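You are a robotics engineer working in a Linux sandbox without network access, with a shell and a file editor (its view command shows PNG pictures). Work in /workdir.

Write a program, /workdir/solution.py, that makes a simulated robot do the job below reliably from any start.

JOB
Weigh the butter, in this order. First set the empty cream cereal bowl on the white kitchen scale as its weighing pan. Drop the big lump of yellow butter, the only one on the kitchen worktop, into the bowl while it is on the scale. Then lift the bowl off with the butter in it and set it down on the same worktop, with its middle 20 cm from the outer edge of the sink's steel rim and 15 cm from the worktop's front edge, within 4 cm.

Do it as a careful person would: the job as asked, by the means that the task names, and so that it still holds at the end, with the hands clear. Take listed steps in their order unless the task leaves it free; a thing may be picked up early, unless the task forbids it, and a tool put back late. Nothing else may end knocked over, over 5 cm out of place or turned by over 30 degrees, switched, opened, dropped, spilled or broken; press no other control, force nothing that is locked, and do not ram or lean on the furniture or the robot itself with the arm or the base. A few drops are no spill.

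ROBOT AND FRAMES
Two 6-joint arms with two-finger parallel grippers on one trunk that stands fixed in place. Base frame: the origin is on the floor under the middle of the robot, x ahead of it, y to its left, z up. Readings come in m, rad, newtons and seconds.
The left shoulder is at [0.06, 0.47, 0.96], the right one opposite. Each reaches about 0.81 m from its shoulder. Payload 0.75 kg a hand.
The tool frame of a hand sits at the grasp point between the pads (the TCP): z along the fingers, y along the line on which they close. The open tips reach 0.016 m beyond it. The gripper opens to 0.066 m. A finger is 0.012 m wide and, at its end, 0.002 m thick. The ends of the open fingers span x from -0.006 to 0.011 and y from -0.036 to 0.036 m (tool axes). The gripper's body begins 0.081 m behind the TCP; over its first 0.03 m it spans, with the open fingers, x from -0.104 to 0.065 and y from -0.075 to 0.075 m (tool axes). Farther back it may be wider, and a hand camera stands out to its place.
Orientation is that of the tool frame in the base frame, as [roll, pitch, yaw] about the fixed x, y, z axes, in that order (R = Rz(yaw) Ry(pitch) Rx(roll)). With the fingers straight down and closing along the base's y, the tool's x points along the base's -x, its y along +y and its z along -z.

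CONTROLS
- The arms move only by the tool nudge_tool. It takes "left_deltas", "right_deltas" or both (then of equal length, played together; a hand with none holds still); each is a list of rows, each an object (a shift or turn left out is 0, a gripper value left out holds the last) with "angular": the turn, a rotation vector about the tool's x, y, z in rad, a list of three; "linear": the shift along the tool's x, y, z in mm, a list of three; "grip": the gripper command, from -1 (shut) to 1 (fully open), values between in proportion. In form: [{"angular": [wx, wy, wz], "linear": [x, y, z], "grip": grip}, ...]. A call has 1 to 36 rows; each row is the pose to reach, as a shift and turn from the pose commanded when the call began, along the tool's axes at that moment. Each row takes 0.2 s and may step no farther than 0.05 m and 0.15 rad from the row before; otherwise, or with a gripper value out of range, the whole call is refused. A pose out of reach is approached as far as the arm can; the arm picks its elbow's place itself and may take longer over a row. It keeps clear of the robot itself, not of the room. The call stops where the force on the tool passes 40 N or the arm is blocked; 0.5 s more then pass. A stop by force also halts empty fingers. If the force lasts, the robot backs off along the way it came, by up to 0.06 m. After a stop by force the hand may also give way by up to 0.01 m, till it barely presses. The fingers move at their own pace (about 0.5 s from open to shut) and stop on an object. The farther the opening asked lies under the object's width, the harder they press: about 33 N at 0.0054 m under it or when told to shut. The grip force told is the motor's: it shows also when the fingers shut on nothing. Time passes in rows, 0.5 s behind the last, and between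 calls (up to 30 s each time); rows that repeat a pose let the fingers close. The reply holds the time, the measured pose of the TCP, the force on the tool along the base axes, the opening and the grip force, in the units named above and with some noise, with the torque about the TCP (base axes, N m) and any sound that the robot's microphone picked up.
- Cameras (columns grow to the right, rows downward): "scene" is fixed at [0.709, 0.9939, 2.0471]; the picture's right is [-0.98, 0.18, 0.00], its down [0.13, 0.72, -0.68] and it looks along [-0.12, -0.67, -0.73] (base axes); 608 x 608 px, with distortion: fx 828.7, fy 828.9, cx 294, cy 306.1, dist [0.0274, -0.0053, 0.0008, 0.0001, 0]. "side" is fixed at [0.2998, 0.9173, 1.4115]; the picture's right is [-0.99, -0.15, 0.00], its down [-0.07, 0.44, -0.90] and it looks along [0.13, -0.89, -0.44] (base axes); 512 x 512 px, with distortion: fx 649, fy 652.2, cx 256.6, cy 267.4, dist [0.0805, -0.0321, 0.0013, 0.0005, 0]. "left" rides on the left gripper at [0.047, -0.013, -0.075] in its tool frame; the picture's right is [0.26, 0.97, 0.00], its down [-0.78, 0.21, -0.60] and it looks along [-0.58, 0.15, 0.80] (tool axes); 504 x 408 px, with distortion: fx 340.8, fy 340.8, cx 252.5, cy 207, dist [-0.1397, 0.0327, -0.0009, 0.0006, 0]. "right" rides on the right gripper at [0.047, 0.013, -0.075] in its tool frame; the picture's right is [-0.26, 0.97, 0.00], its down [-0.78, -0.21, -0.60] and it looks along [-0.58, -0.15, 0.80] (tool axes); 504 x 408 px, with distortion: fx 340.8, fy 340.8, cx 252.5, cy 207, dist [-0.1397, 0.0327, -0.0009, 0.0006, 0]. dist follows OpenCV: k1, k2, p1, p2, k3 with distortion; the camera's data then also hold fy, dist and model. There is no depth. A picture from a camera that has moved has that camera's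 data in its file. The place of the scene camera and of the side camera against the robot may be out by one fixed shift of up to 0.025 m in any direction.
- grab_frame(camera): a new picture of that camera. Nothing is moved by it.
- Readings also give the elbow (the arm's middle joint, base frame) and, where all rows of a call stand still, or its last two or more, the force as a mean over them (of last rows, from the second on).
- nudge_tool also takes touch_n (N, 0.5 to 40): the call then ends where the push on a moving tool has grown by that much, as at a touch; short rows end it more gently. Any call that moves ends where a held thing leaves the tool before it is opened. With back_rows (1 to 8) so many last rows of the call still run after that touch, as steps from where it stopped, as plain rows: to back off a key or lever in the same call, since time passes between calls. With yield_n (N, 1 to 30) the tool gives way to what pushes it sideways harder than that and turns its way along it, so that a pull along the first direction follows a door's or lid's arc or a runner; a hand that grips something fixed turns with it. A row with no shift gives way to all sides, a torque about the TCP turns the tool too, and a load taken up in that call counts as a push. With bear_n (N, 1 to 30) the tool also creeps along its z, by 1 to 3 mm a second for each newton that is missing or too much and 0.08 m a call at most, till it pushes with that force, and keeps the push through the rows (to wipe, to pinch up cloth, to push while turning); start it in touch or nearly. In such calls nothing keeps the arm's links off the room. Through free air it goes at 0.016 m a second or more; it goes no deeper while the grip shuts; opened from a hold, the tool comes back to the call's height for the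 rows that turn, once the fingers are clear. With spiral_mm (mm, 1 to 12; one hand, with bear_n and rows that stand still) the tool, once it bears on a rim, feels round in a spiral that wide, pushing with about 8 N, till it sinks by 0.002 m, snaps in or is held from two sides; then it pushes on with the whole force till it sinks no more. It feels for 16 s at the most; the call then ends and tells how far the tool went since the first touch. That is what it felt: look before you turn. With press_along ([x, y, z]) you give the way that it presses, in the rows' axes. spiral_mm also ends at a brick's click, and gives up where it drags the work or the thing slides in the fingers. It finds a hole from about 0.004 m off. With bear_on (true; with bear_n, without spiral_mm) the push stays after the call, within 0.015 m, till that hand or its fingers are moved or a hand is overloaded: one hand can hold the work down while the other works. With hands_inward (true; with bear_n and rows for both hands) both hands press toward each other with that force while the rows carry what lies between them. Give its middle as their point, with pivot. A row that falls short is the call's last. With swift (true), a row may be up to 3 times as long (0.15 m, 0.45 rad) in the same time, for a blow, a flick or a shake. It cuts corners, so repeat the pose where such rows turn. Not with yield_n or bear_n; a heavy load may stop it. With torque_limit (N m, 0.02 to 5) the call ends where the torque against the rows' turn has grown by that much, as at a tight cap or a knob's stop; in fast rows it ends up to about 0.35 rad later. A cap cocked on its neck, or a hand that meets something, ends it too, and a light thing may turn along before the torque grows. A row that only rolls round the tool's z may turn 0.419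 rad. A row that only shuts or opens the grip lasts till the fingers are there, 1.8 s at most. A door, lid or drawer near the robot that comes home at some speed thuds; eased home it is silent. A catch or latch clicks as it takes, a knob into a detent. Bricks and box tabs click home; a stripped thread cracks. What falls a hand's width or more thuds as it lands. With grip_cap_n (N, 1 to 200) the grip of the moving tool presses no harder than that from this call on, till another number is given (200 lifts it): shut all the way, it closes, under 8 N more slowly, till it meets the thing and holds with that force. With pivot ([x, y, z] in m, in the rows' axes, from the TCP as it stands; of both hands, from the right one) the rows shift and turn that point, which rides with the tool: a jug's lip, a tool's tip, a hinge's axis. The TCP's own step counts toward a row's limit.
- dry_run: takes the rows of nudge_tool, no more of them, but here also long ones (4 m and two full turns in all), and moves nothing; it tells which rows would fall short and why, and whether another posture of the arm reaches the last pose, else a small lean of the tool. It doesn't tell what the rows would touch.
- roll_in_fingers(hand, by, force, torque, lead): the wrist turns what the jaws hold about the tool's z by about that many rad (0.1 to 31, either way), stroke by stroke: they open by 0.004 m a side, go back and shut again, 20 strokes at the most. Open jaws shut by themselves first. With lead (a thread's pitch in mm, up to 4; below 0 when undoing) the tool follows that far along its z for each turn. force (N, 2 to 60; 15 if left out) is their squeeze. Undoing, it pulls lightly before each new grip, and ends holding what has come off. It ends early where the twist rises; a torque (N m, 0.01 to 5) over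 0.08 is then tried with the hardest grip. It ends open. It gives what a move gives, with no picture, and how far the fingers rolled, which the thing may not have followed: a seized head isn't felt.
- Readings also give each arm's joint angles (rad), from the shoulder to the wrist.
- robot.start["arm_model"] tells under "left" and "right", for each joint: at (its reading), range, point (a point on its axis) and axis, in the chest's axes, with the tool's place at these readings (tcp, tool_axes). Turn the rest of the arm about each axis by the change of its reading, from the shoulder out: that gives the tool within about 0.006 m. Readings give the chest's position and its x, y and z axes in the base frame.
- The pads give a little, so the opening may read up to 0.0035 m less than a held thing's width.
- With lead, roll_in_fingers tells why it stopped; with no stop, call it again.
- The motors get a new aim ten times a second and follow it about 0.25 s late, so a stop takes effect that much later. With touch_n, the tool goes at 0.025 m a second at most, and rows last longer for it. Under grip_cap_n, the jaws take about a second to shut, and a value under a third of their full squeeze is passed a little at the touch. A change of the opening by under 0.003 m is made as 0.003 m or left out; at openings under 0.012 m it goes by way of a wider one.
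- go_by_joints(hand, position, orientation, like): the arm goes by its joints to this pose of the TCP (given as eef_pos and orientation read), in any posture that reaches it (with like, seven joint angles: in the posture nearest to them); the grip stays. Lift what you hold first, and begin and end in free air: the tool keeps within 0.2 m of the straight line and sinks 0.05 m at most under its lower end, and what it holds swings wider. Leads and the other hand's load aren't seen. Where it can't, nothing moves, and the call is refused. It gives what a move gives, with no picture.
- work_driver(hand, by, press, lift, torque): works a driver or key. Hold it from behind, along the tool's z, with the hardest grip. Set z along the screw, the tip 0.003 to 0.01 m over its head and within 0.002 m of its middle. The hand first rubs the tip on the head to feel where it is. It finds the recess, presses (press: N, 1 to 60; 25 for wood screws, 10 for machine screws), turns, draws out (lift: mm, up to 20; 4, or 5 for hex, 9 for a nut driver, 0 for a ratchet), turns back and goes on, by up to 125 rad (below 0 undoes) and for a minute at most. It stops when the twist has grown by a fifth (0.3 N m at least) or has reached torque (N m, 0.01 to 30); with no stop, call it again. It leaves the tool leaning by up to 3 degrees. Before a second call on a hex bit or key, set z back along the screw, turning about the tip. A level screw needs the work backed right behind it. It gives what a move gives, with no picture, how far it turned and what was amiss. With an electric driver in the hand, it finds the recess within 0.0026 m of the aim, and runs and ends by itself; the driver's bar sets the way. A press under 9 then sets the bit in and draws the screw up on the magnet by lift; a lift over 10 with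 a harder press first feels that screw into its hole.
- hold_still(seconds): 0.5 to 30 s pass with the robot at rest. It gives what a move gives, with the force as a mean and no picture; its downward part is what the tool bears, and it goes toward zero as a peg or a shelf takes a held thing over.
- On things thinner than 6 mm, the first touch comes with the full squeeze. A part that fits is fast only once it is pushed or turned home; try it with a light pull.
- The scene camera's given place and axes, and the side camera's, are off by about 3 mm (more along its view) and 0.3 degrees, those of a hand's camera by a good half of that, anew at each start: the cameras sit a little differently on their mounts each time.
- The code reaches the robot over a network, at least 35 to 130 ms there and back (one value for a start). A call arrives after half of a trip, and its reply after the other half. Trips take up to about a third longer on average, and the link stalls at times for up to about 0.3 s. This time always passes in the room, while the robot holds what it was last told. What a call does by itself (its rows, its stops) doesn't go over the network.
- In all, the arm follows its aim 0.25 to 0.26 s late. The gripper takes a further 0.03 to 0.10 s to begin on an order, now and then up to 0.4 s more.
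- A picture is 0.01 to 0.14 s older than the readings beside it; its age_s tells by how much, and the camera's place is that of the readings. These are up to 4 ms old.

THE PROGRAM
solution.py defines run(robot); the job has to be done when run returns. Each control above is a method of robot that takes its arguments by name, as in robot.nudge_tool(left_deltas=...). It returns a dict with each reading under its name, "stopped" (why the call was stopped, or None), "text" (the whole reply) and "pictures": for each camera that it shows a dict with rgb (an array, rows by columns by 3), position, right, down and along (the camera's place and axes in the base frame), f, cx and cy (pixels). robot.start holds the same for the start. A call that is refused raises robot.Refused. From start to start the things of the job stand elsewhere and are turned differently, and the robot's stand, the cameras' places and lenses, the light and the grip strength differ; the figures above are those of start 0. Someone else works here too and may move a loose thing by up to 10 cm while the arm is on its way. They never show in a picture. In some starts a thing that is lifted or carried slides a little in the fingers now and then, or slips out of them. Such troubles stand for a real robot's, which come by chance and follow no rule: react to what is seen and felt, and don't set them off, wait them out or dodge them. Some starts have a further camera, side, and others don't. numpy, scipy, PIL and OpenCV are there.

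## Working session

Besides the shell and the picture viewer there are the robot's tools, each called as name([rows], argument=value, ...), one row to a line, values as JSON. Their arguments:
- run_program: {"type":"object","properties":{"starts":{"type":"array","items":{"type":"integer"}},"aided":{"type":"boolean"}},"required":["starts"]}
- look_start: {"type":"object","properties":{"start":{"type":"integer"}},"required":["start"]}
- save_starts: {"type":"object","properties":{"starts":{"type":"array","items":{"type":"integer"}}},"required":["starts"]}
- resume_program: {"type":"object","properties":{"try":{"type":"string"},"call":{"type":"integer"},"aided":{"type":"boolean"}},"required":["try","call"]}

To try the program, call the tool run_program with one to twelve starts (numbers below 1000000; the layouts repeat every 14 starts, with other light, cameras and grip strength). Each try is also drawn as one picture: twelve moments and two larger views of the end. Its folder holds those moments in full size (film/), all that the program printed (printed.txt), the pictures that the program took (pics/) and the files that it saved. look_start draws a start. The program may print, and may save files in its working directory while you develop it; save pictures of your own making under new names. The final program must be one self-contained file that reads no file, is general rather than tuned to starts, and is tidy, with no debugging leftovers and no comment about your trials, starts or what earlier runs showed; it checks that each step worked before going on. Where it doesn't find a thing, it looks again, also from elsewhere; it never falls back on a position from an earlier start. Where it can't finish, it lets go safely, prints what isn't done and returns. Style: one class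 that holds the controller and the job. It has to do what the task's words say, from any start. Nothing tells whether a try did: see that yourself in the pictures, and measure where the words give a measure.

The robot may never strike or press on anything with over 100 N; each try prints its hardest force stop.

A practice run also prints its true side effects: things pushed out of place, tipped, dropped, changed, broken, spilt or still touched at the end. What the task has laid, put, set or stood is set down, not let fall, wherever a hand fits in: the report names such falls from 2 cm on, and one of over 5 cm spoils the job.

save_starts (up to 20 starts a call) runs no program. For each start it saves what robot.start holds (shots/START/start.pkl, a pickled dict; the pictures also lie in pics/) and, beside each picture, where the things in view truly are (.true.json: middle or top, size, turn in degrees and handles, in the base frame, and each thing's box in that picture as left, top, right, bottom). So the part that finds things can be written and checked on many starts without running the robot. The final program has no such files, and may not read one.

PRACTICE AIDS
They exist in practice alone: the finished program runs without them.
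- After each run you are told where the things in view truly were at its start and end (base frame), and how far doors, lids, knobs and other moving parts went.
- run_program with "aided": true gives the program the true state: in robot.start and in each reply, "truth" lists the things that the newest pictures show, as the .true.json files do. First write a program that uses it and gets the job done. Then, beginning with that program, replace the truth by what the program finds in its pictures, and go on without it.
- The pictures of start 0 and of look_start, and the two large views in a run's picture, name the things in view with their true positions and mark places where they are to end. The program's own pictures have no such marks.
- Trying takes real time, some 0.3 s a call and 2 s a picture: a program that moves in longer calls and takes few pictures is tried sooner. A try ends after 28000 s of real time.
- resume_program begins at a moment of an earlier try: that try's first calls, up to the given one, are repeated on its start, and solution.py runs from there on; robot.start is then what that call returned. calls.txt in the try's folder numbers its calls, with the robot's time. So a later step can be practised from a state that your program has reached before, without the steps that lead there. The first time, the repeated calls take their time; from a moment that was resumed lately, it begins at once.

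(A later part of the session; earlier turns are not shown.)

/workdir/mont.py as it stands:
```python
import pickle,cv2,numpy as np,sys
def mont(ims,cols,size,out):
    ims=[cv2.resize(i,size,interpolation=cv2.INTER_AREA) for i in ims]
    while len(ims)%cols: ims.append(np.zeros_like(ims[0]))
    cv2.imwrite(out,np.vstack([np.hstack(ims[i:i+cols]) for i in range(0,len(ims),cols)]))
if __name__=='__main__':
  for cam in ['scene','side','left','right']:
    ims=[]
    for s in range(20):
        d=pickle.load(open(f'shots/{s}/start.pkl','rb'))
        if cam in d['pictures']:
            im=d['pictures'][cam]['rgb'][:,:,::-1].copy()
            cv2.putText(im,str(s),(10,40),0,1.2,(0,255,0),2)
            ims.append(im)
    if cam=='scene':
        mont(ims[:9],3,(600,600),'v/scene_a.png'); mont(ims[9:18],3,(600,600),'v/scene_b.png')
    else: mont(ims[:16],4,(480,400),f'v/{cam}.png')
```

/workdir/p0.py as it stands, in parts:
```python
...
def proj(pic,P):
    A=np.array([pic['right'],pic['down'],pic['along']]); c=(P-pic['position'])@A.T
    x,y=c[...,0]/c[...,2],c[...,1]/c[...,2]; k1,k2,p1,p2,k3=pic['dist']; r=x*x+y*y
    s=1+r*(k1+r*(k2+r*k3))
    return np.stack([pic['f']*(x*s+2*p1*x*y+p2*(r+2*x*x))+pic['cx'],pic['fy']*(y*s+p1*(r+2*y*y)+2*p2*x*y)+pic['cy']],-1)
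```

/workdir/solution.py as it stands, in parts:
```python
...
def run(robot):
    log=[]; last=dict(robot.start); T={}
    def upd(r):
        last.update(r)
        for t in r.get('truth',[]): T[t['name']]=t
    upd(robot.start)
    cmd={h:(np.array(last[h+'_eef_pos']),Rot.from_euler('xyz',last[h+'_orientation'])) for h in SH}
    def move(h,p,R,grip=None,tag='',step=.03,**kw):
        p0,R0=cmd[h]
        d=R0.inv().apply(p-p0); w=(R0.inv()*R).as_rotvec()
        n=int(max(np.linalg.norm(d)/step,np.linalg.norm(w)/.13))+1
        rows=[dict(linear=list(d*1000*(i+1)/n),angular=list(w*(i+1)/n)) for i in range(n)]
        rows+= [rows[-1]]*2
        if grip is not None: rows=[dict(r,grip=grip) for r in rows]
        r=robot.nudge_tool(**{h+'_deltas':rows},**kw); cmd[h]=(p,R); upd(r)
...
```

View /workdir/v/a.png

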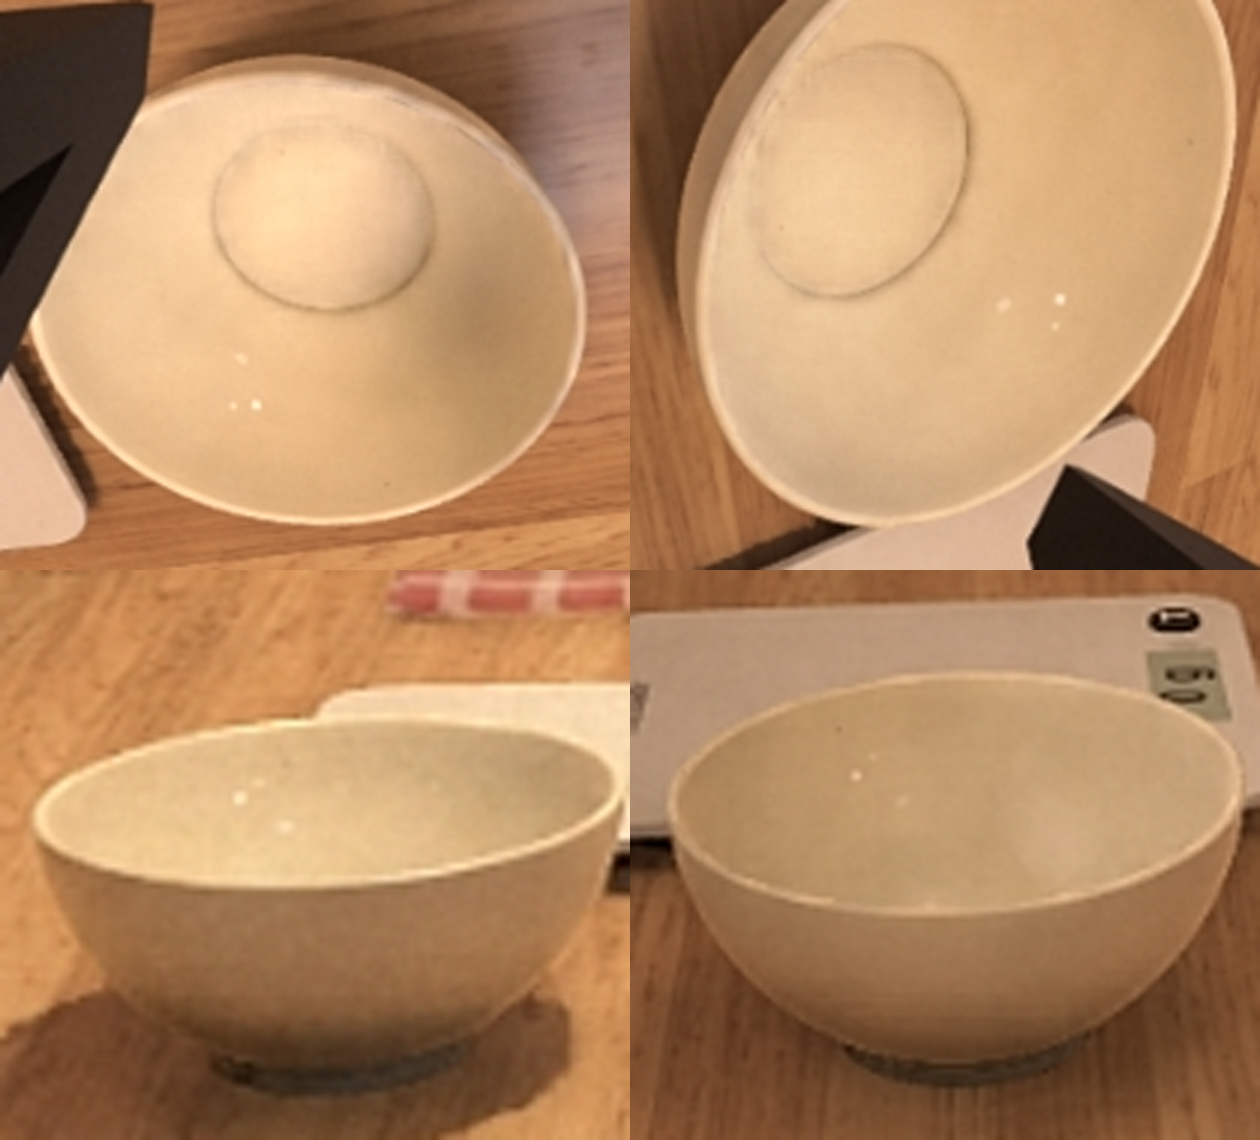

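```bash
cd /workdir; cat > see.py <<'E'
from types import SimpleNamespace

import cv2
import numpy as np
from scipy.spatial.transform import Rotation

UP = np.array([0.0, 0.0, 1.0])

# The things of the job, in metres. Each model has its origin under its middle.
WORKTOP_Z = 0.91
BOWL_RADIUS, BOWL_HEIGHT = 0.0745, 0.068
BOWL_FOOT_RADIUS = 0.034
BOWL_RING = (0.033, 0.012)
BOWL_WALL = ((0.036, 0.007), (0.050, 0.017), (0.060, 0.028), (0.067, 0.040), (0.0715, 0.052), (0.0745, 0.066))
SCALE_LENGTH, SCALE_WIDTH, SCALE_HEIGHT, SCALE_CORNER = 0.22, 0.17, 0.018, 0.018
PAN_OFFSET = 0.018
BUTTER_SIZE = np.array([0.037, 0.055, 0.058])

# The patch of the room that is searched, as a plan with square cells.
CELL = 0.003
PLAN_X = np.arange(0.15, 1.05, CELL)
PLAN_Y = np.arange(-0.75, 0.75, CELL)

# Colour planes are log green, log green/red and log blue/green.
EDGE_WEIGHTS = np.array([1.0, 2.5, 2.0], np.float32)
YELLOW = np.array([0.0, 1.0, -0.8], np.float32)


def unit(v):
    return v / np.maximum(np.linalg.norm(v, axis=-1, keepdims=True), 1e-12)


def circle(radius, z, count=72):
    angle = np.linspace(0, 2 * np.pi, count, endpoint=False)
    return np.stack([radius * np.cos(angle), radius * np.sin(angle), np.full(count, z)], -1)


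def make_view(picture, fixed):
    """The camera model and colour planes of a picture; 'clear' leaves out the dark robot."""
    rgb = cv2.GaussianBlur(picture["rgb"].astype(np.float32), (0, 0), 0.8)
    red, green, blue = np.moveaxis(np.log(rgb + 8), -1, 0)
    lit = np.percentile(red, 85)
    robot = (red < lit - 1.15) | ((red < lit - 0.45) & (blue - red > -0.12))
    robot = cv2.morphologyEx(robot.astype(np.uint8), cv2.MORPH_OPEN, np.ones((9, 9), np.uint8))
    return SimpleNamespace(
        fixed=fixed,
        eye=np.array(picture["position"], float),
        axes=np.array([picture["right"], picture["down"], picture["along"]], float),
        focal=np.array([picture["f"], picture.get("fy", picture["f"])], float),
        centre=np.array([picture["cx"], picture["cy"]], float),
        dist=np.array(picture.get("dist", np.zeros(5)), float),
        planes=np.dstack([green, green - red, blue - green]),
        clear=1 - cv2.dilate(robot, np.ones((7, 7), np.uint8)).astype(np.float32))


def project(view, points):
    """Pixels of base-frame points; what lies far outside the field of view stays outside."""
    local = (points - view.eye) @ view.axes.T
    flat = local[..., :2] / np.maximum(local[..., 2:], 1e-3)
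    x, y = flat[..., 0], flat[..., 1]
    k1, k2, p1, p2, k3 = view.dist
    r2 = np.minimum(x * x + y * y, 1.6)
    gain = 1 + r2 * (k1 + r2 * (k2 + r2 * k3))
    xy = np.clip(x * y, -1, 1)
    bent = np.stack([x * gain + 2 * p1 * xy + p2 * (r2 + 2 * np.minimum(x * x, 1.6)),
                     y * gain + 2 * p2 * xy + p1 * (r2 + 2 * np.minimum(y * y, 1.6))], -1)
    return bent * view.focal + view.centre


def sample(image, pixels, border=cv2.BORDER_CONSTANT):
    """Image values at a list or a table of pixels."""
    table = np.clip(pixels, -9999, 9999).astype(np.float32).reshape(len(pixels), -1, 2)
    values = cv2.remap(image, table, None, cv2.INTER_LINEAR, borderMode=border)
    return values.reshape(pixels.shape[:-1] + image.shape[2:])


def plan_view(view, z):
    """The picture redrawn as seen from above on the level z: colour planes, and where they are known."""
    grid = np.stack(np.meshgrid(PLAN_X, PLAN_Y, [z], indexing="ij"), -1)[:, :, 0]
    pixels = project(view, grid)
    blur = 0.4 * CELL * view.focal[0] / max(1.2 * (view.eye[2] - z), 0.05)
    planes = cv2.GaussianBlur(view.planes, (0, 0), blur)
    return sample(planes, pixels, cv2.BORDER_REPLICATE), (sample(view.clear, pixels) > 0.99).astype(np.float32)


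def peaks(score, count, apart, near=None, within=np.inf):
    """The best cells of a plan, at least 'apart' from each other: (xy, cell) each."""
    xs, ys = np.meshgrid(PLAN_X, PLAN_Y, indexing="ij")
    score = score.copy()
    if near is not None:
        score[np.hypot(xs - near[0], ys - near[1]) > within] = 0
    found = []
    while len(found) < count and score.max() > 0:
        cell = np.unravel_index(score.argmax(), score.shape)
        found.append((np.array([xs[cell], ys[cell]]), cell))
        score[np.hypot(xs - xs[cell], ys - ys[cell]) < apart] = 0
    return found


def outline_matches(view, z, outlines):
    """For each level closed outline, how well the plan's edges follow it around every cell."""
    planes, known = plan_view(view, z)
    dx, dy = np.gradient(planes * EDGE_WEIGHTS, axis=(0, 1))
    known = cv2.erode(known, np.ones((3, 3), np.uint8))
    weight = known / ((dx * dx + dy * dy).sum(-1) + 0.05 ** 2)
    blur = 0.7 if view.fixed else 1.5
    fields = [cv2.GaussianBlur(f.sum(-1) * weight, (0, 0), blur) for f in (dx * dx - dy * dy, 2 * dx * dy)]
    scores = []
    for outline in outlines:
        along = np.roll(outline, -1, 0) - np.roll(outline, 1, 0)
        twice = 2 * np.arctan2(-along[:, 0], along[:, 1])
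        cells = np.round(outline[:, :2] / CELL).astype(int)
        half = np.abs(cells).max()
        score = 0
        for field, part in zip(fields, (np.cos(twice), np.sin(twice))):
            kernel = np.zeros((2 * half + 1, 2 * half + 1), np.float32)
            np.add.at(kernel, tuple((cells + half).T), part / len(outline))
            score = score + cv2.filter2D(field, -1, kernel, borderType=cv2.BORDER_CONSTANT)
        scores.append(score)
    return np.array(scores)


def resample(loop, count):
    loop = np.vstack([loop, loop[:1]])
    way = np.r_[0, np.cumsum(np.linalg.norm(np.diff(loop, axis=0), axis=1))]
    at = np.linspace(0, way[-1], count, endpoint=False)
    return np.stack([np.interp(at, way, axis) for axis in loop.T], -1)


def silhouette(cloud, eye, count):
    """The outline of a convex cloud of points as seen from the eye."""
    ahead = unit(cloud.mean(0) - eye)
    side = unit(np.cross(ahead, [0.36, 0.48, 0.8]))
    rays = cloud - eye
    flat = rays @ np.c_[side, np.cross(ahead, side)] / np.maximum(rays @ ahead, 1e-3)[:, None]
    return resample(cloud[cv2.convexHull(flat.astype(np.float32), returnPoints=False)[:, 0]], count)


def scale_outline():
    arc = circle(SCALE_CORNER, SCALE_HEIGHT - 0.001, 32)
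    inset = np.array([SCALE_LENGTH / 2 - SCALE_CORNER, SCALE_WIDTH / 2 - SCALE_CORNER, 0])
    return resample(arc + np.sign(arc + 1e-9) * inset, 120)


def butter_cloud(shape=(0.42, 4.0, 2.2, 2.3)):
    belly, blunt_y, blunt_x, square = shape
    layers = []
    for level in 1 - np.linspace(1, 0.03, 14) ** 1.6:
        rise = abs(level - belly) / (1 - belly)
        girth = [(1 - rise ** p) ** (1 / p) for p in (blunt_x, blunt_y)]
        ring = circle(1, 0, 28)[:, :2]
        ring = np.sign(ring) * np.abs(ring) ** (2 / square) * girth / 2
        layers.append(np.c_[ring, np.full(len(ring), level)] * BUTTER_SIZE)
    return np.vstack(layers)


BOWL_CLOUD = np.vstack([circle(r, z, 48) for r, z in BOWL_WALL])
BOWL_RIM = circle(BOWL_RADIUS, BOWL_HEIGHT - 0.0015)
SCALE_OUTLINE = scale_outline()
BUTTER_CLOUD = butter_cloud()


def bowl_contours(eye):
    """The bowl's lines seen from the eye, each as (closed loop, which of its points show, look)."""
    wall = silhouette(BOWL_CLOUD, eye, 72)
    ring = circle(*BOWL_RING, 36)
    through = ring + (eye - ring) * (BOWL_HEIGHT - BOWL_RING[1]) / max(eye[2] - BOWL_RING[1], 1e-3)
    return [(BOWL_RIM, np.ones(len(BOWL_RIM), bool), "edge"),
            (wall, wall[:, 2] < BOWL_HEIGHT - 0.012, "edge"),
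            (ring, np.hypot(*through[:, :2].T) < BOWL_RADIUS - 0.008, "groove")]


def scale_contours(eye):
    return [(SCALE_OUTLINE, np.ones(len(SCALE_OUTLINE), bool), "pale")]


def butter_contours(eye):
    return [(silhouette(BUTTER_CLOUD, eye, 60), np.ones(60, bool), "yellow")]


def edge_strength(profiles, look):
    """How much each place of colour profiles, taken outward across a contour, has the look of that contour."""
    if look == "groove":
        light = profiles[..., 0]
        return np.minimum(np.roll(light, 3, 1) - light, np.roll(light, -3, 1) - light) * 6
    drop = np.roll(profiles, 2, 1) - np.roll(profiles, -2, 1)
    if look == "yellow":
        return drop @ YELLOW * 2.5
    if look == "pale":
        return drop @ np.array([0.7, 1.0, 1.0], np.float32)
    return np.linalg.norm(drop * EDGE_WEIGHTS, axis=-1) * np.where(drop[..., 0] + 2 * drop[..., 1] > -0.05, 1, 0.5)


def fit_model(view, contours, position, turn, level=None, reach=0.012, lean=None, tilt=None):
    """Pull a model's contours onto the picture's edges, from a first pose that is within 'reach'.

    'level' is the height of the surface that the thing stands on, None when that isn't known. A hand
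    camera is read some degrees wrong, so the room may seem to lean: 'up' in the result is its true
    upward direction. 'support' is the share of the visible contour that lies on edges, 'shown' the
    share that is visible.
    """
    tilt = tilt or (0.002 if view.fixed else 0.07)
    slack = 0.001 if view.fixed else 0.012
    state = np.r_[position, np.zeros(2) if lean is None else lean, 0.0]

    def pose(s):
        return s[:3], (Rotation.from_rotvec([s[3], s[4], 0]) * Rotation.from_rotvec([0, 0, s[5]])).as_matrix()

    def misfit(s, points, normals, targets, spread):
        origin, rotation = pose(s)
        off = ((project(view, origin + points @ (rotation @ turn).T) - targets) * normals).sum(1) / spread
        height = 0 if level is None else rotation[:, 2] @ (view.eye - origin) - (view.eye[2] - level)
        return np.r_[off, s[3:5] / tilt, height / slack, (s - state) / [0.03, 0.03, 0.03, 0.3, 0.3, 0.5]]

    support = shown = 0.0
    for window in np.r_[np.geomspace(reach, 0.002, 7), 0.002, 0.0015]:
        origin, rotation = pose(state)
        rotation = rotation @ turn
        rows, total = [], 0
        for loop, shows, look in contours((view.eye - origin) @ rotation):
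            world = origin + loop @ rotation.T
            pixels = project(view, world)
            along = unit(np.roll(pixels, -1, 0) - np.roll(pixels, 1, 0))
            normals = along[:, ::-1] * [1, -1]
            normals *= np.sign(((pixels - pixels.mean(0)) * normals).sum()) or 1
            per_metre = view.focal[0] / np.maximum(np.linalg.norm(world - view.eye, axis=1), 0.04)
            pace = np.maximum(0.0004 * per_metre, 0.7)[:, None]
            width = np.maximum(window * per_metre, 1.2)[:, None]
            half = int(1.5 * (width / pace).max()) + 4
            offsets = np.arange(-half, half + 1) * pace
            places = pixels[:, None] + offsets[..., None] * normals[:, None]
            clear = sample(view.clear, places) > 0.99
            strength = edge_strength(sample(view.planes, places, cv2.BORDER_REPLICATE), look) * clear
            crest = (strength >= np.roll(strength, 1, 1)) & (strength >= np.roll(strength, -1, 1))
            worth = np.tanh(strength / 0.25) * np.exp(-0.5 * (offsets / width) ** 2) * crest
            worth[:, :3] = worth[:, -3:] = 0
            best = (np.arange(len(loop)), worth.argmax(1))
            seen = shows & clear[:, half]
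            rows.append(np.c_[loop, normals, places[best], np.maximum(0.0012 * per_metre, 0.7), width,
                              worth[best]][seen])
            total += shows.sum()
        rows = np.vstack(rows)
        if len(rows) < 10:
            support = shown = 0.0
            break
        points, normals, targets, (spread, width, worth) = rows[:, :3], rows[:, 3:5], rows[:, 5:7], rows[:, 7:].T
        support, shown = np.mean(np.clip(worth / 0.5, 0, 1)), len(rows) / total
        trial = state.copy()
        for _ in range(3):
            residual = misfit(trial, points, normals, targets, spread)
            slope = np.stack([misfit(trial + step, points, normals, targets, spread) - residual
                              for step in np.eye(6) * 1e-5], -1) / 1e-5
            weight = np.ones(len(residual))
            weight[:len(rows)] = 0.3 * np.maximum(worth, 0) / (1 + (2 * residual[:len(rows)] * spread / width) ** 2)
            trial -= np.linalg.solve(slope.T @ (slope * weight[:, None]), slope.T @ (weight * residual))
        state = trial
    origin, rotation = pose(state)
    return SimpleNamespace(position=origin, rotation=rotation @ turn, up=rotation[:, 2], lean=state[3:5],
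                           support=support, shown=shown, view=view)


def colour_at(fit, points):
    """The median colour at points of a fitted model; None when they are hidden."""
    pixels = project(fit.view, fit.position + points @ fit.rotation.T)
    seen = sample(fit.view.clear, pixels) > 0.99
    return np.median(sample(fit.view.planes, pixels)[seen], 0) if seen.sum() >= 5 else None


def contrast(fit, inner, outer):
    inside, outside = colour_at(fit, inner), colour_at(fit, outer)
    return np.zeros(3) if inside is None or outside is None else inside - outside


def yawed(angle):
    return Rotation.from_rotvec(angle * UP).as_matrix()


def best_fit(fits):
    return max(fits, key=lambda fit: fit.support * fit.shown ** 0.3, default=None)


def find_bowl(view, level, near=None, within=np.inf):
    score = outline_matches(view, level + BOWL_HEIGHT, [circle(BOWL_RADIUS, 0, 160)])[0]
    fits = []
    for xy, _ in peaks(score, 5, 0.02, near, within):
        fit = fit_model(view, bowl_contours, np.r_[xy, level], np.eye(3), level)
        fit.contrast = contrast(fit, BOWL_RIM * [0.85, 0.85, 1], BOWL_RIM * [1.3, 1.3, 1])
        fits.append(fit)
    return fits


def find_scale(view, near=None, within=np.inf):
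    yaws = np.radians(np.arange(0, 180, 6))
    scores = outline_matches(view, WORKTOP_Z + SCALE_HEIGHT, [resample(SCALE_OUTLINE, 260) @ yawed(a).T for a in yaws])
    fits = []
    for xy, cell in peaks(scores.max(0), 5, 0.02, near, within):
        yaw = yaws[scores[(slice(None),) + cell].argmax()]
        fit = fit_model(view, scale_contours, np.r_[xy, WORKTOP_Z], yawed(yaw), WORKTOP_Z)
        fit.contrast = contrast(fit, SCALE_OUTLINE * [0.9, 0.88, 1], SCALE_OUTLINE * [1.25, 1.3, 1])
        fits.append(fit)
    return fits
E
cat > dev.py <<'E'
import pickle,json,glob,cv2,numpy as np
import see
from see import *
from mont import mont
def start(s):
    d=pickle.load(open(f'shots/{s}/start.pkl','rb')); T={}
    for f in glob.glob(f'shots/{s}/pics/*.true.json'):
        for t in json.load(open(f))['things']: T[t['name']]=t
    return d,T
def draw(im,fit,contours,col=(0,255,0)):
    v=fit.view
    for loop,sh,look in contours((v.eye-fit.position)@fit.rotation):
        for p in project(v,fit.position+loop@fit.rotation.T)[sh]:
            if abs(p).max()<3000: cv2.circle(im,(int(p[0]*4),int(p[1]*4)),4,col,-1,cv2.LINE_AA,2)
def bgr(p): return p['rgb'][:,:,::-1].copy()
E
cat > t1.py <<'E'
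from dev import *
import time
np.set_printoptions(precision=2,suppress=True,linewidth=200)
for s in range(20):
    d,T=start(s)
    for c in ['scene']:
        v=make_view(d['pictures'][c],c in('scene','side'))
        t=time.time()
        B=sorted(find_bowl(v,.91),key=lambda f:-f.support); S=sorted(find_scale(v),key=lambda f:-f.support)
        b=np.array(T['cereal bowl']['centre']); p=np.array(T['kitchen scale pan']['top'])-[.018,0,0]
        f=lambda F,b: f"{((F[0].position-b)[:2]*1000).round()} sup {F[0].support:.2f} sh {F[0].shown:.2f} {F[0].contrast} next {max([x.support for x in F if np.linalg.norm(x.position-F[0].position)>.02],default=0):.2f}"
        print(s,c,f(B,b),'|',f(S,p),f'{time.time()-t:.1f}s')
E
python3 t1.py
```

```text
0 scene [ 9. -1.] sup 0.96 sh 1.00 [0.46 0.18 0.15] next 0.58 | [9. 4.] sup 1.00 sh 1.00 [0.41 0.21 0.28] next 0.67 0.7s
1 scene [-17. -15.] sup 0.85 sh 1.00 [0.51 0.23 0.15] next 0.53 | [-17. -13.] sup 1.00 sh 1.00 [0.42 0.23 0.25] next 0.70 0.6s
2 scene [-7. 12.] sup 0.99 sh 1.00 [0.4  0.2  0.13] next 0.68 | [-10.  15.] sup 1.00 sh 1.00 [0.42 0.21 0.28] next 0.61 0.6s
3 scene [-3.  5.] sup 0.93 sh 1.00 [0.42 0.19 0.12] next 0.68 | [-4.  6.] sup 1.00 sh 1.00 [0.45 0.23 0.29] next 0.57 0.7s
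4 scene [-11.  17.] sup 0.87 sh 1.00 [0.48 0.19 0.11] next 0.56 | [-9. 19.] sup 1.00 sh 1.00 [0.45 0.23 0.27] next 0.72 0.7s
5 scene [ 9. -0.] sup 0.85 sh 1.00 [0.4  0.17 0.11] next 0.64 | [8. 1.] sup 0.94 sh 1.00 [0.43 0.22 0.29] next 0.64 0.7s
6 scene [14.  6.] sup 0.96 sh 1.00 [0.23 0.12 0.05] next 0.64 | [13.  4.] sup 1.00 sh 1.00 [0.35 0.16 0.23] next 0.62 0.6s
7 scene [13. -8.] sup 0.87 sh 1.00 [0.44 0.2  0.12] next 0.57 | [13. -6.] sup 1.00 sh 1.00 [0.41 0.21 0.28] next 0.65 0.7s
8 scene [  7. -15.] sup 0.95 sh 1.00 [0.31 0.16 0.14] next 0.65 | [  6. -14.] sup 0.82 sh 1.00 [0.37 0.2  0.28] next 0.55 0.7s
9 scene [ -8. -23.] sup 0.88 sh 1.00 [0.39 0.19 0.12] next 0.66 | [ -8. -21.] sup 1.00 sh 1.00 [0.46 0.22 0.26] next 0.66 0.7s
10 scene [-5. 27.] sup 0.93 sh 1.00 [0.38 0.17 0.1 ] next 0.52 | [-4. 24.] sup 1.00 sh 1.00 [0.44 0.21 0.26] next 0.68 0.7s
11 scene [6. 8.] sup 0.83 sh 1.00 [0.31 0.18 0.1 ] next 0.57 | [ 6. 11.] sup 1.00 sh 1.00 [0.46 0.23 0.26] next 0.72 0.7s
12 scene [-1.  7.] sup 0.88 sh 1.00 [0.56 0.23 0.16] next 0.71 | [-1.  8.] sup 0.92 sh 1.00 [0.43 0.22 0.28] next 0.63 0.7s
13 scene [5. 7.] sup 0.88 sh 1.00 [0.41 0.17 0.1 ] next 0.64 | [5. 7.] sup 0.94 sh 1.00 [0.42 0.21 0.27] next 0.62 0.7s
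14 scene [  3. -10.] sup 0.94 sh 1.00 [0.59 0.23 0.18] next 0.61 | [ 2. -7.] sup 0.94 sh 1.00 [0.38 0.21 0.29] next 0.60 0.7s
15 scene [24. -0.] sup 0.82 sh 1.00 [0.41 0.2  0.16] next 0.65 | [22.  1.] sup 1.00 sh 1.00 [0.42 0.23 0.29] next 0.65 0.7s
16 scene [ 2. 15.] sup 0.97 sh 1.00 [0.38 0.18 0.13] next 0.68 | [ 3. 18.] sup 1.00 sh 1.00 [0.38 0.2  0.27] next 0.65 0.7s
17 scene [-16. -14.] sup 0.94 sh 1.00 [0.39 0.19 0.1 ] next 0.62 | [-18. -13.] sup 1.00 sh 1.00 [0.41 0.22 0.27] next 0.66 0.7s
18 scene [19. -0.] sup 0.91 sh 1.00 [ 0.18  0.09 -0.06] next 0.54 | [18.  0.] sup 1.00 sh 1.00 [0.37 0.21 0.23] next 0.72 0.7s
19 scene [-8. -2.] sup 0.88 sh 1.00 [0.43 0.21 0.14] next 0.60 | [-8.  1.] sup 1.00 sh 1.00 [0.42 0.22 0.29] next 0.64 0.7s
```

```bash
cd /workdir; cat > t2.py <<'E'
from dev import *
import sys
np.set_printoptions(precision=1,suppress=True,linewidth=200)
L=pickle.load(open('runs/003_start5/log.pkl','rb'))
ims=[]
for i in [0,1,2,4,5,6,8,12,15,16,19,28,34,36,38,40,41,44,48,51]:
    tag,c,r,last,T=L[i]
    v=make_view(r['pictures'][c],False); im=bgr(r['pictures'][c])
    b=np.array(T['cereal bowl']['centre']); lev=.928 if b[2]>.96 and b[1]<.1 else .91
    tcp=np.array(last[c+'_eef_pos']); R=Rotation.from_euler('xyz',last[c+'_orientation']).as_matrix()
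    if i in(4,5,6,8,12,15,40,41,44,48,51):
        f=fit_model(v,bowl_contours,tcp+R@prev[0],np.eye(3),None,reach=.01,tilt=.3,lean=prev[1])
        f=fit_model(v,bowl_contours,f.position,np.eye(3),None,reach=.004,tilt=.3,lean=f.lean)
    else: f=best_fit(find_bowl(v,lev,b,.08))
    if i in (2,38):
        n=L[i+2][3]; prev=(Rotation.from_euler('xyz',n[c+'_orientation']).inv().apply(f.position-n[c+'_eef_pos']),f.lean)
    else: prev=(R.T@(f.position-tcp),f.lean)
    draw(im,f,bowl_contours)
    # true tcp if the bowl is level
    Q=Rotation.from_rotvec([*-f.lean,0]).as_matrix()
    mid=f.position+.034*f.up
    print(i,tag,f'sup {f.support:.2f} sh {f.shown:.2f}','seen-true',(mid-b)*1000,'lean',np.degrees(f.lean),'truetilt',T['cereal bowl']['tilt'],'tcp true-read',(b+Q@(tcp-mid)-tcp)*1000,'rim c in tool',R.T@(f.position+.068*f.up-tcp)*1000)
    cv2.putText(im,f'{i} {tag}',(10,30),0,1,(0,255,0),2); ims.append(im)
mont(ims,4,(400,324),'v/a.png')
E
python3 t2.py
```

```text
0 pre0.13 sup 0.86 sh 0.73 seen-true [-4.   0.4 13.3] lean [ 0.5 -2.1] truetilt 0 tcp true-read [ 8.1  0.6 -9.3] rim c in tool [ -1.7  64.9 143.4]
1 pre0.07 sup 0.88 sh 0.68 seen-true [-1.6  3.4  7.3] lean [-1.3 -2.5] truetilt 0 tcp true-read [ 4.6 -5.  -5. ] rim c in tool [-6.5 17.6 56.3]
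2 pre0.04 sup 0.91 sh 0.65 seen-true [-2.7  0.   9. ] lean [ 0.1 -1.5] truetilt 0 tcp true-read [ 3.5  0.  -7. ] rim c in tool [-4.2 72.4 46.6]
4 pre0 sup 0.89 sh 0.60 seen-true [-4.5 -0.3  8.7] lean [-1.4 -0.1] truetilt 0 tcp true-read [ 4.5  0.1 -7.9] rim c in tool [-2.7 68.5 16.7]
5 shut sup 0.63 sh 0.47 seen-true [ -4.9 -10.5  -2.4] lean [-7.  -0.6] truetilt 11 tcp true-read [5.  9.2 7. ] rim c in tool [-1.4 71.2 19.2]
6 lift sup 0.85 sh 0.51 seen-true [-4.1 -1.   6.6] lean [-2.8 -8.1] truetilt 8 tcp true-read [5.  0.6 3.6] rim c in tool [ 4.5 70.8  7.8]
8 carry sup 0.87 sh 0.46 seen-true [-4.8 -1.4  8.1] lean [-5.4 -7.7] truetilt 10 tcp true-read [5.5 0.9 2.9] rim c in tool [ 4.5 70.5  7. ]
12 down0 sup 0.86 sh 0.45 seen-true [-4.2 -1.3  6.9] lean [-6.4 -8.2] truetilt 11 tcp true-read [4.8 0.8 5.6] rim c in tool [ 4.9 71.4  7.4]
15 open sup 0.42 sh 0.67 seen-true [-10.7 -27.   -8.3] lean [-19.6   0.3] truetilt 1 tcp true-read [10.6 19.6 31.3] rim c in tool [-7.7 79.7 30. ]
16 back sup 0.98 sh 0.69 seen-true [-3.3 -3.8 10.5] lean [-0.5 -1.6] truetilt 0 tcp true-read [ 5.5  3.2 -7. ] rim c in tool [  4.8  83.2 104. ]
19 blook sup 0.98 sh 1.00 seen-true [-18.8   1.3   0.5] lean [-1.  -0.3] truetilt 0 tcp true-read [19.4 -3.6 -3.5] rim c in tool [-345.9   50.6   99.3]
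28 near sup 0.77 sh 0.68 seen-true [-10.8  -5.2  -0.8] lean [-3.5 -1.4] truetilt 0 tcp true-read [13.  -0.5 -1. ] rim c in tool [-3.1  3.3 96.1]
34 out sup 0.96 sh 0.59 seen-true [-27.   -3.2   4.9] lean [-3.9  0.8] truetilt 0 tcp true-read [26.2 -1.  -7.6] rim c in tool [-3.2 13.  50.1]
36 pre0.13 sup 0.51 sh 0.91 seen-true [ 24.3 -27.8   7.5] lean [ 1.1 -4.8] truetilt 0 tcp true-read [-13.1  30.4   0.4] rim c in tool [-18.  109.6 161.5]
38 pre0.04 sup 0.90 sh 0.64 seen-true [-4.8 -3.7  9. ] lean [-1.2 -0.6] truetilt 0 tcp true-read [ 5.2  2.9 -6.8] rim c in tool [-12.4  83.6  42.5]
40 pre0 sup 0.94 sh 0.53 seen-true [-1.2 -6.5  9.1] lean [-0.8 -2.4] truetilt 0 tcp true-read [ 1.6  6.4 -5.8] rim c in tool [-12.   85.5  13.5]
41 shut sup 0.63 sh 0.40 seen-true [ 0.3 -9.5 15.6] lean [-0.2 -7. ] truetilt 8 tcp true-read [ 0.3  9.4 -8.1] rim c in tool [ 1.2 78.1  2. ]
44 carry sup 0.56 sh 0.56 seen-true [ 3.4 -9.  18.4] lean [ -4.8 -16.7] truetilt 3 tcp true-read [0.2 7.9 4.9] rim c in tool [ 1.2 76.3 -0.5]
48 down0 sup 0.40 sh 0.50 seen-true [ 18.9 -25.6 -16.5] lean [-21.2 -15.5] truetilt 31 tcp true-read [-13.   17.6  54.5] rim c in tool [ 5.3 85.2 13.6]
51 open sup 0.51 sh 0.62 seen-true [ 17.2 -30.7  -9.7] lean [-23.1 -20.3] truetilt 8 tcp true-read [-6.1 18.1 64.5] rim c in tool [ 0.1 97.  25.2]
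```

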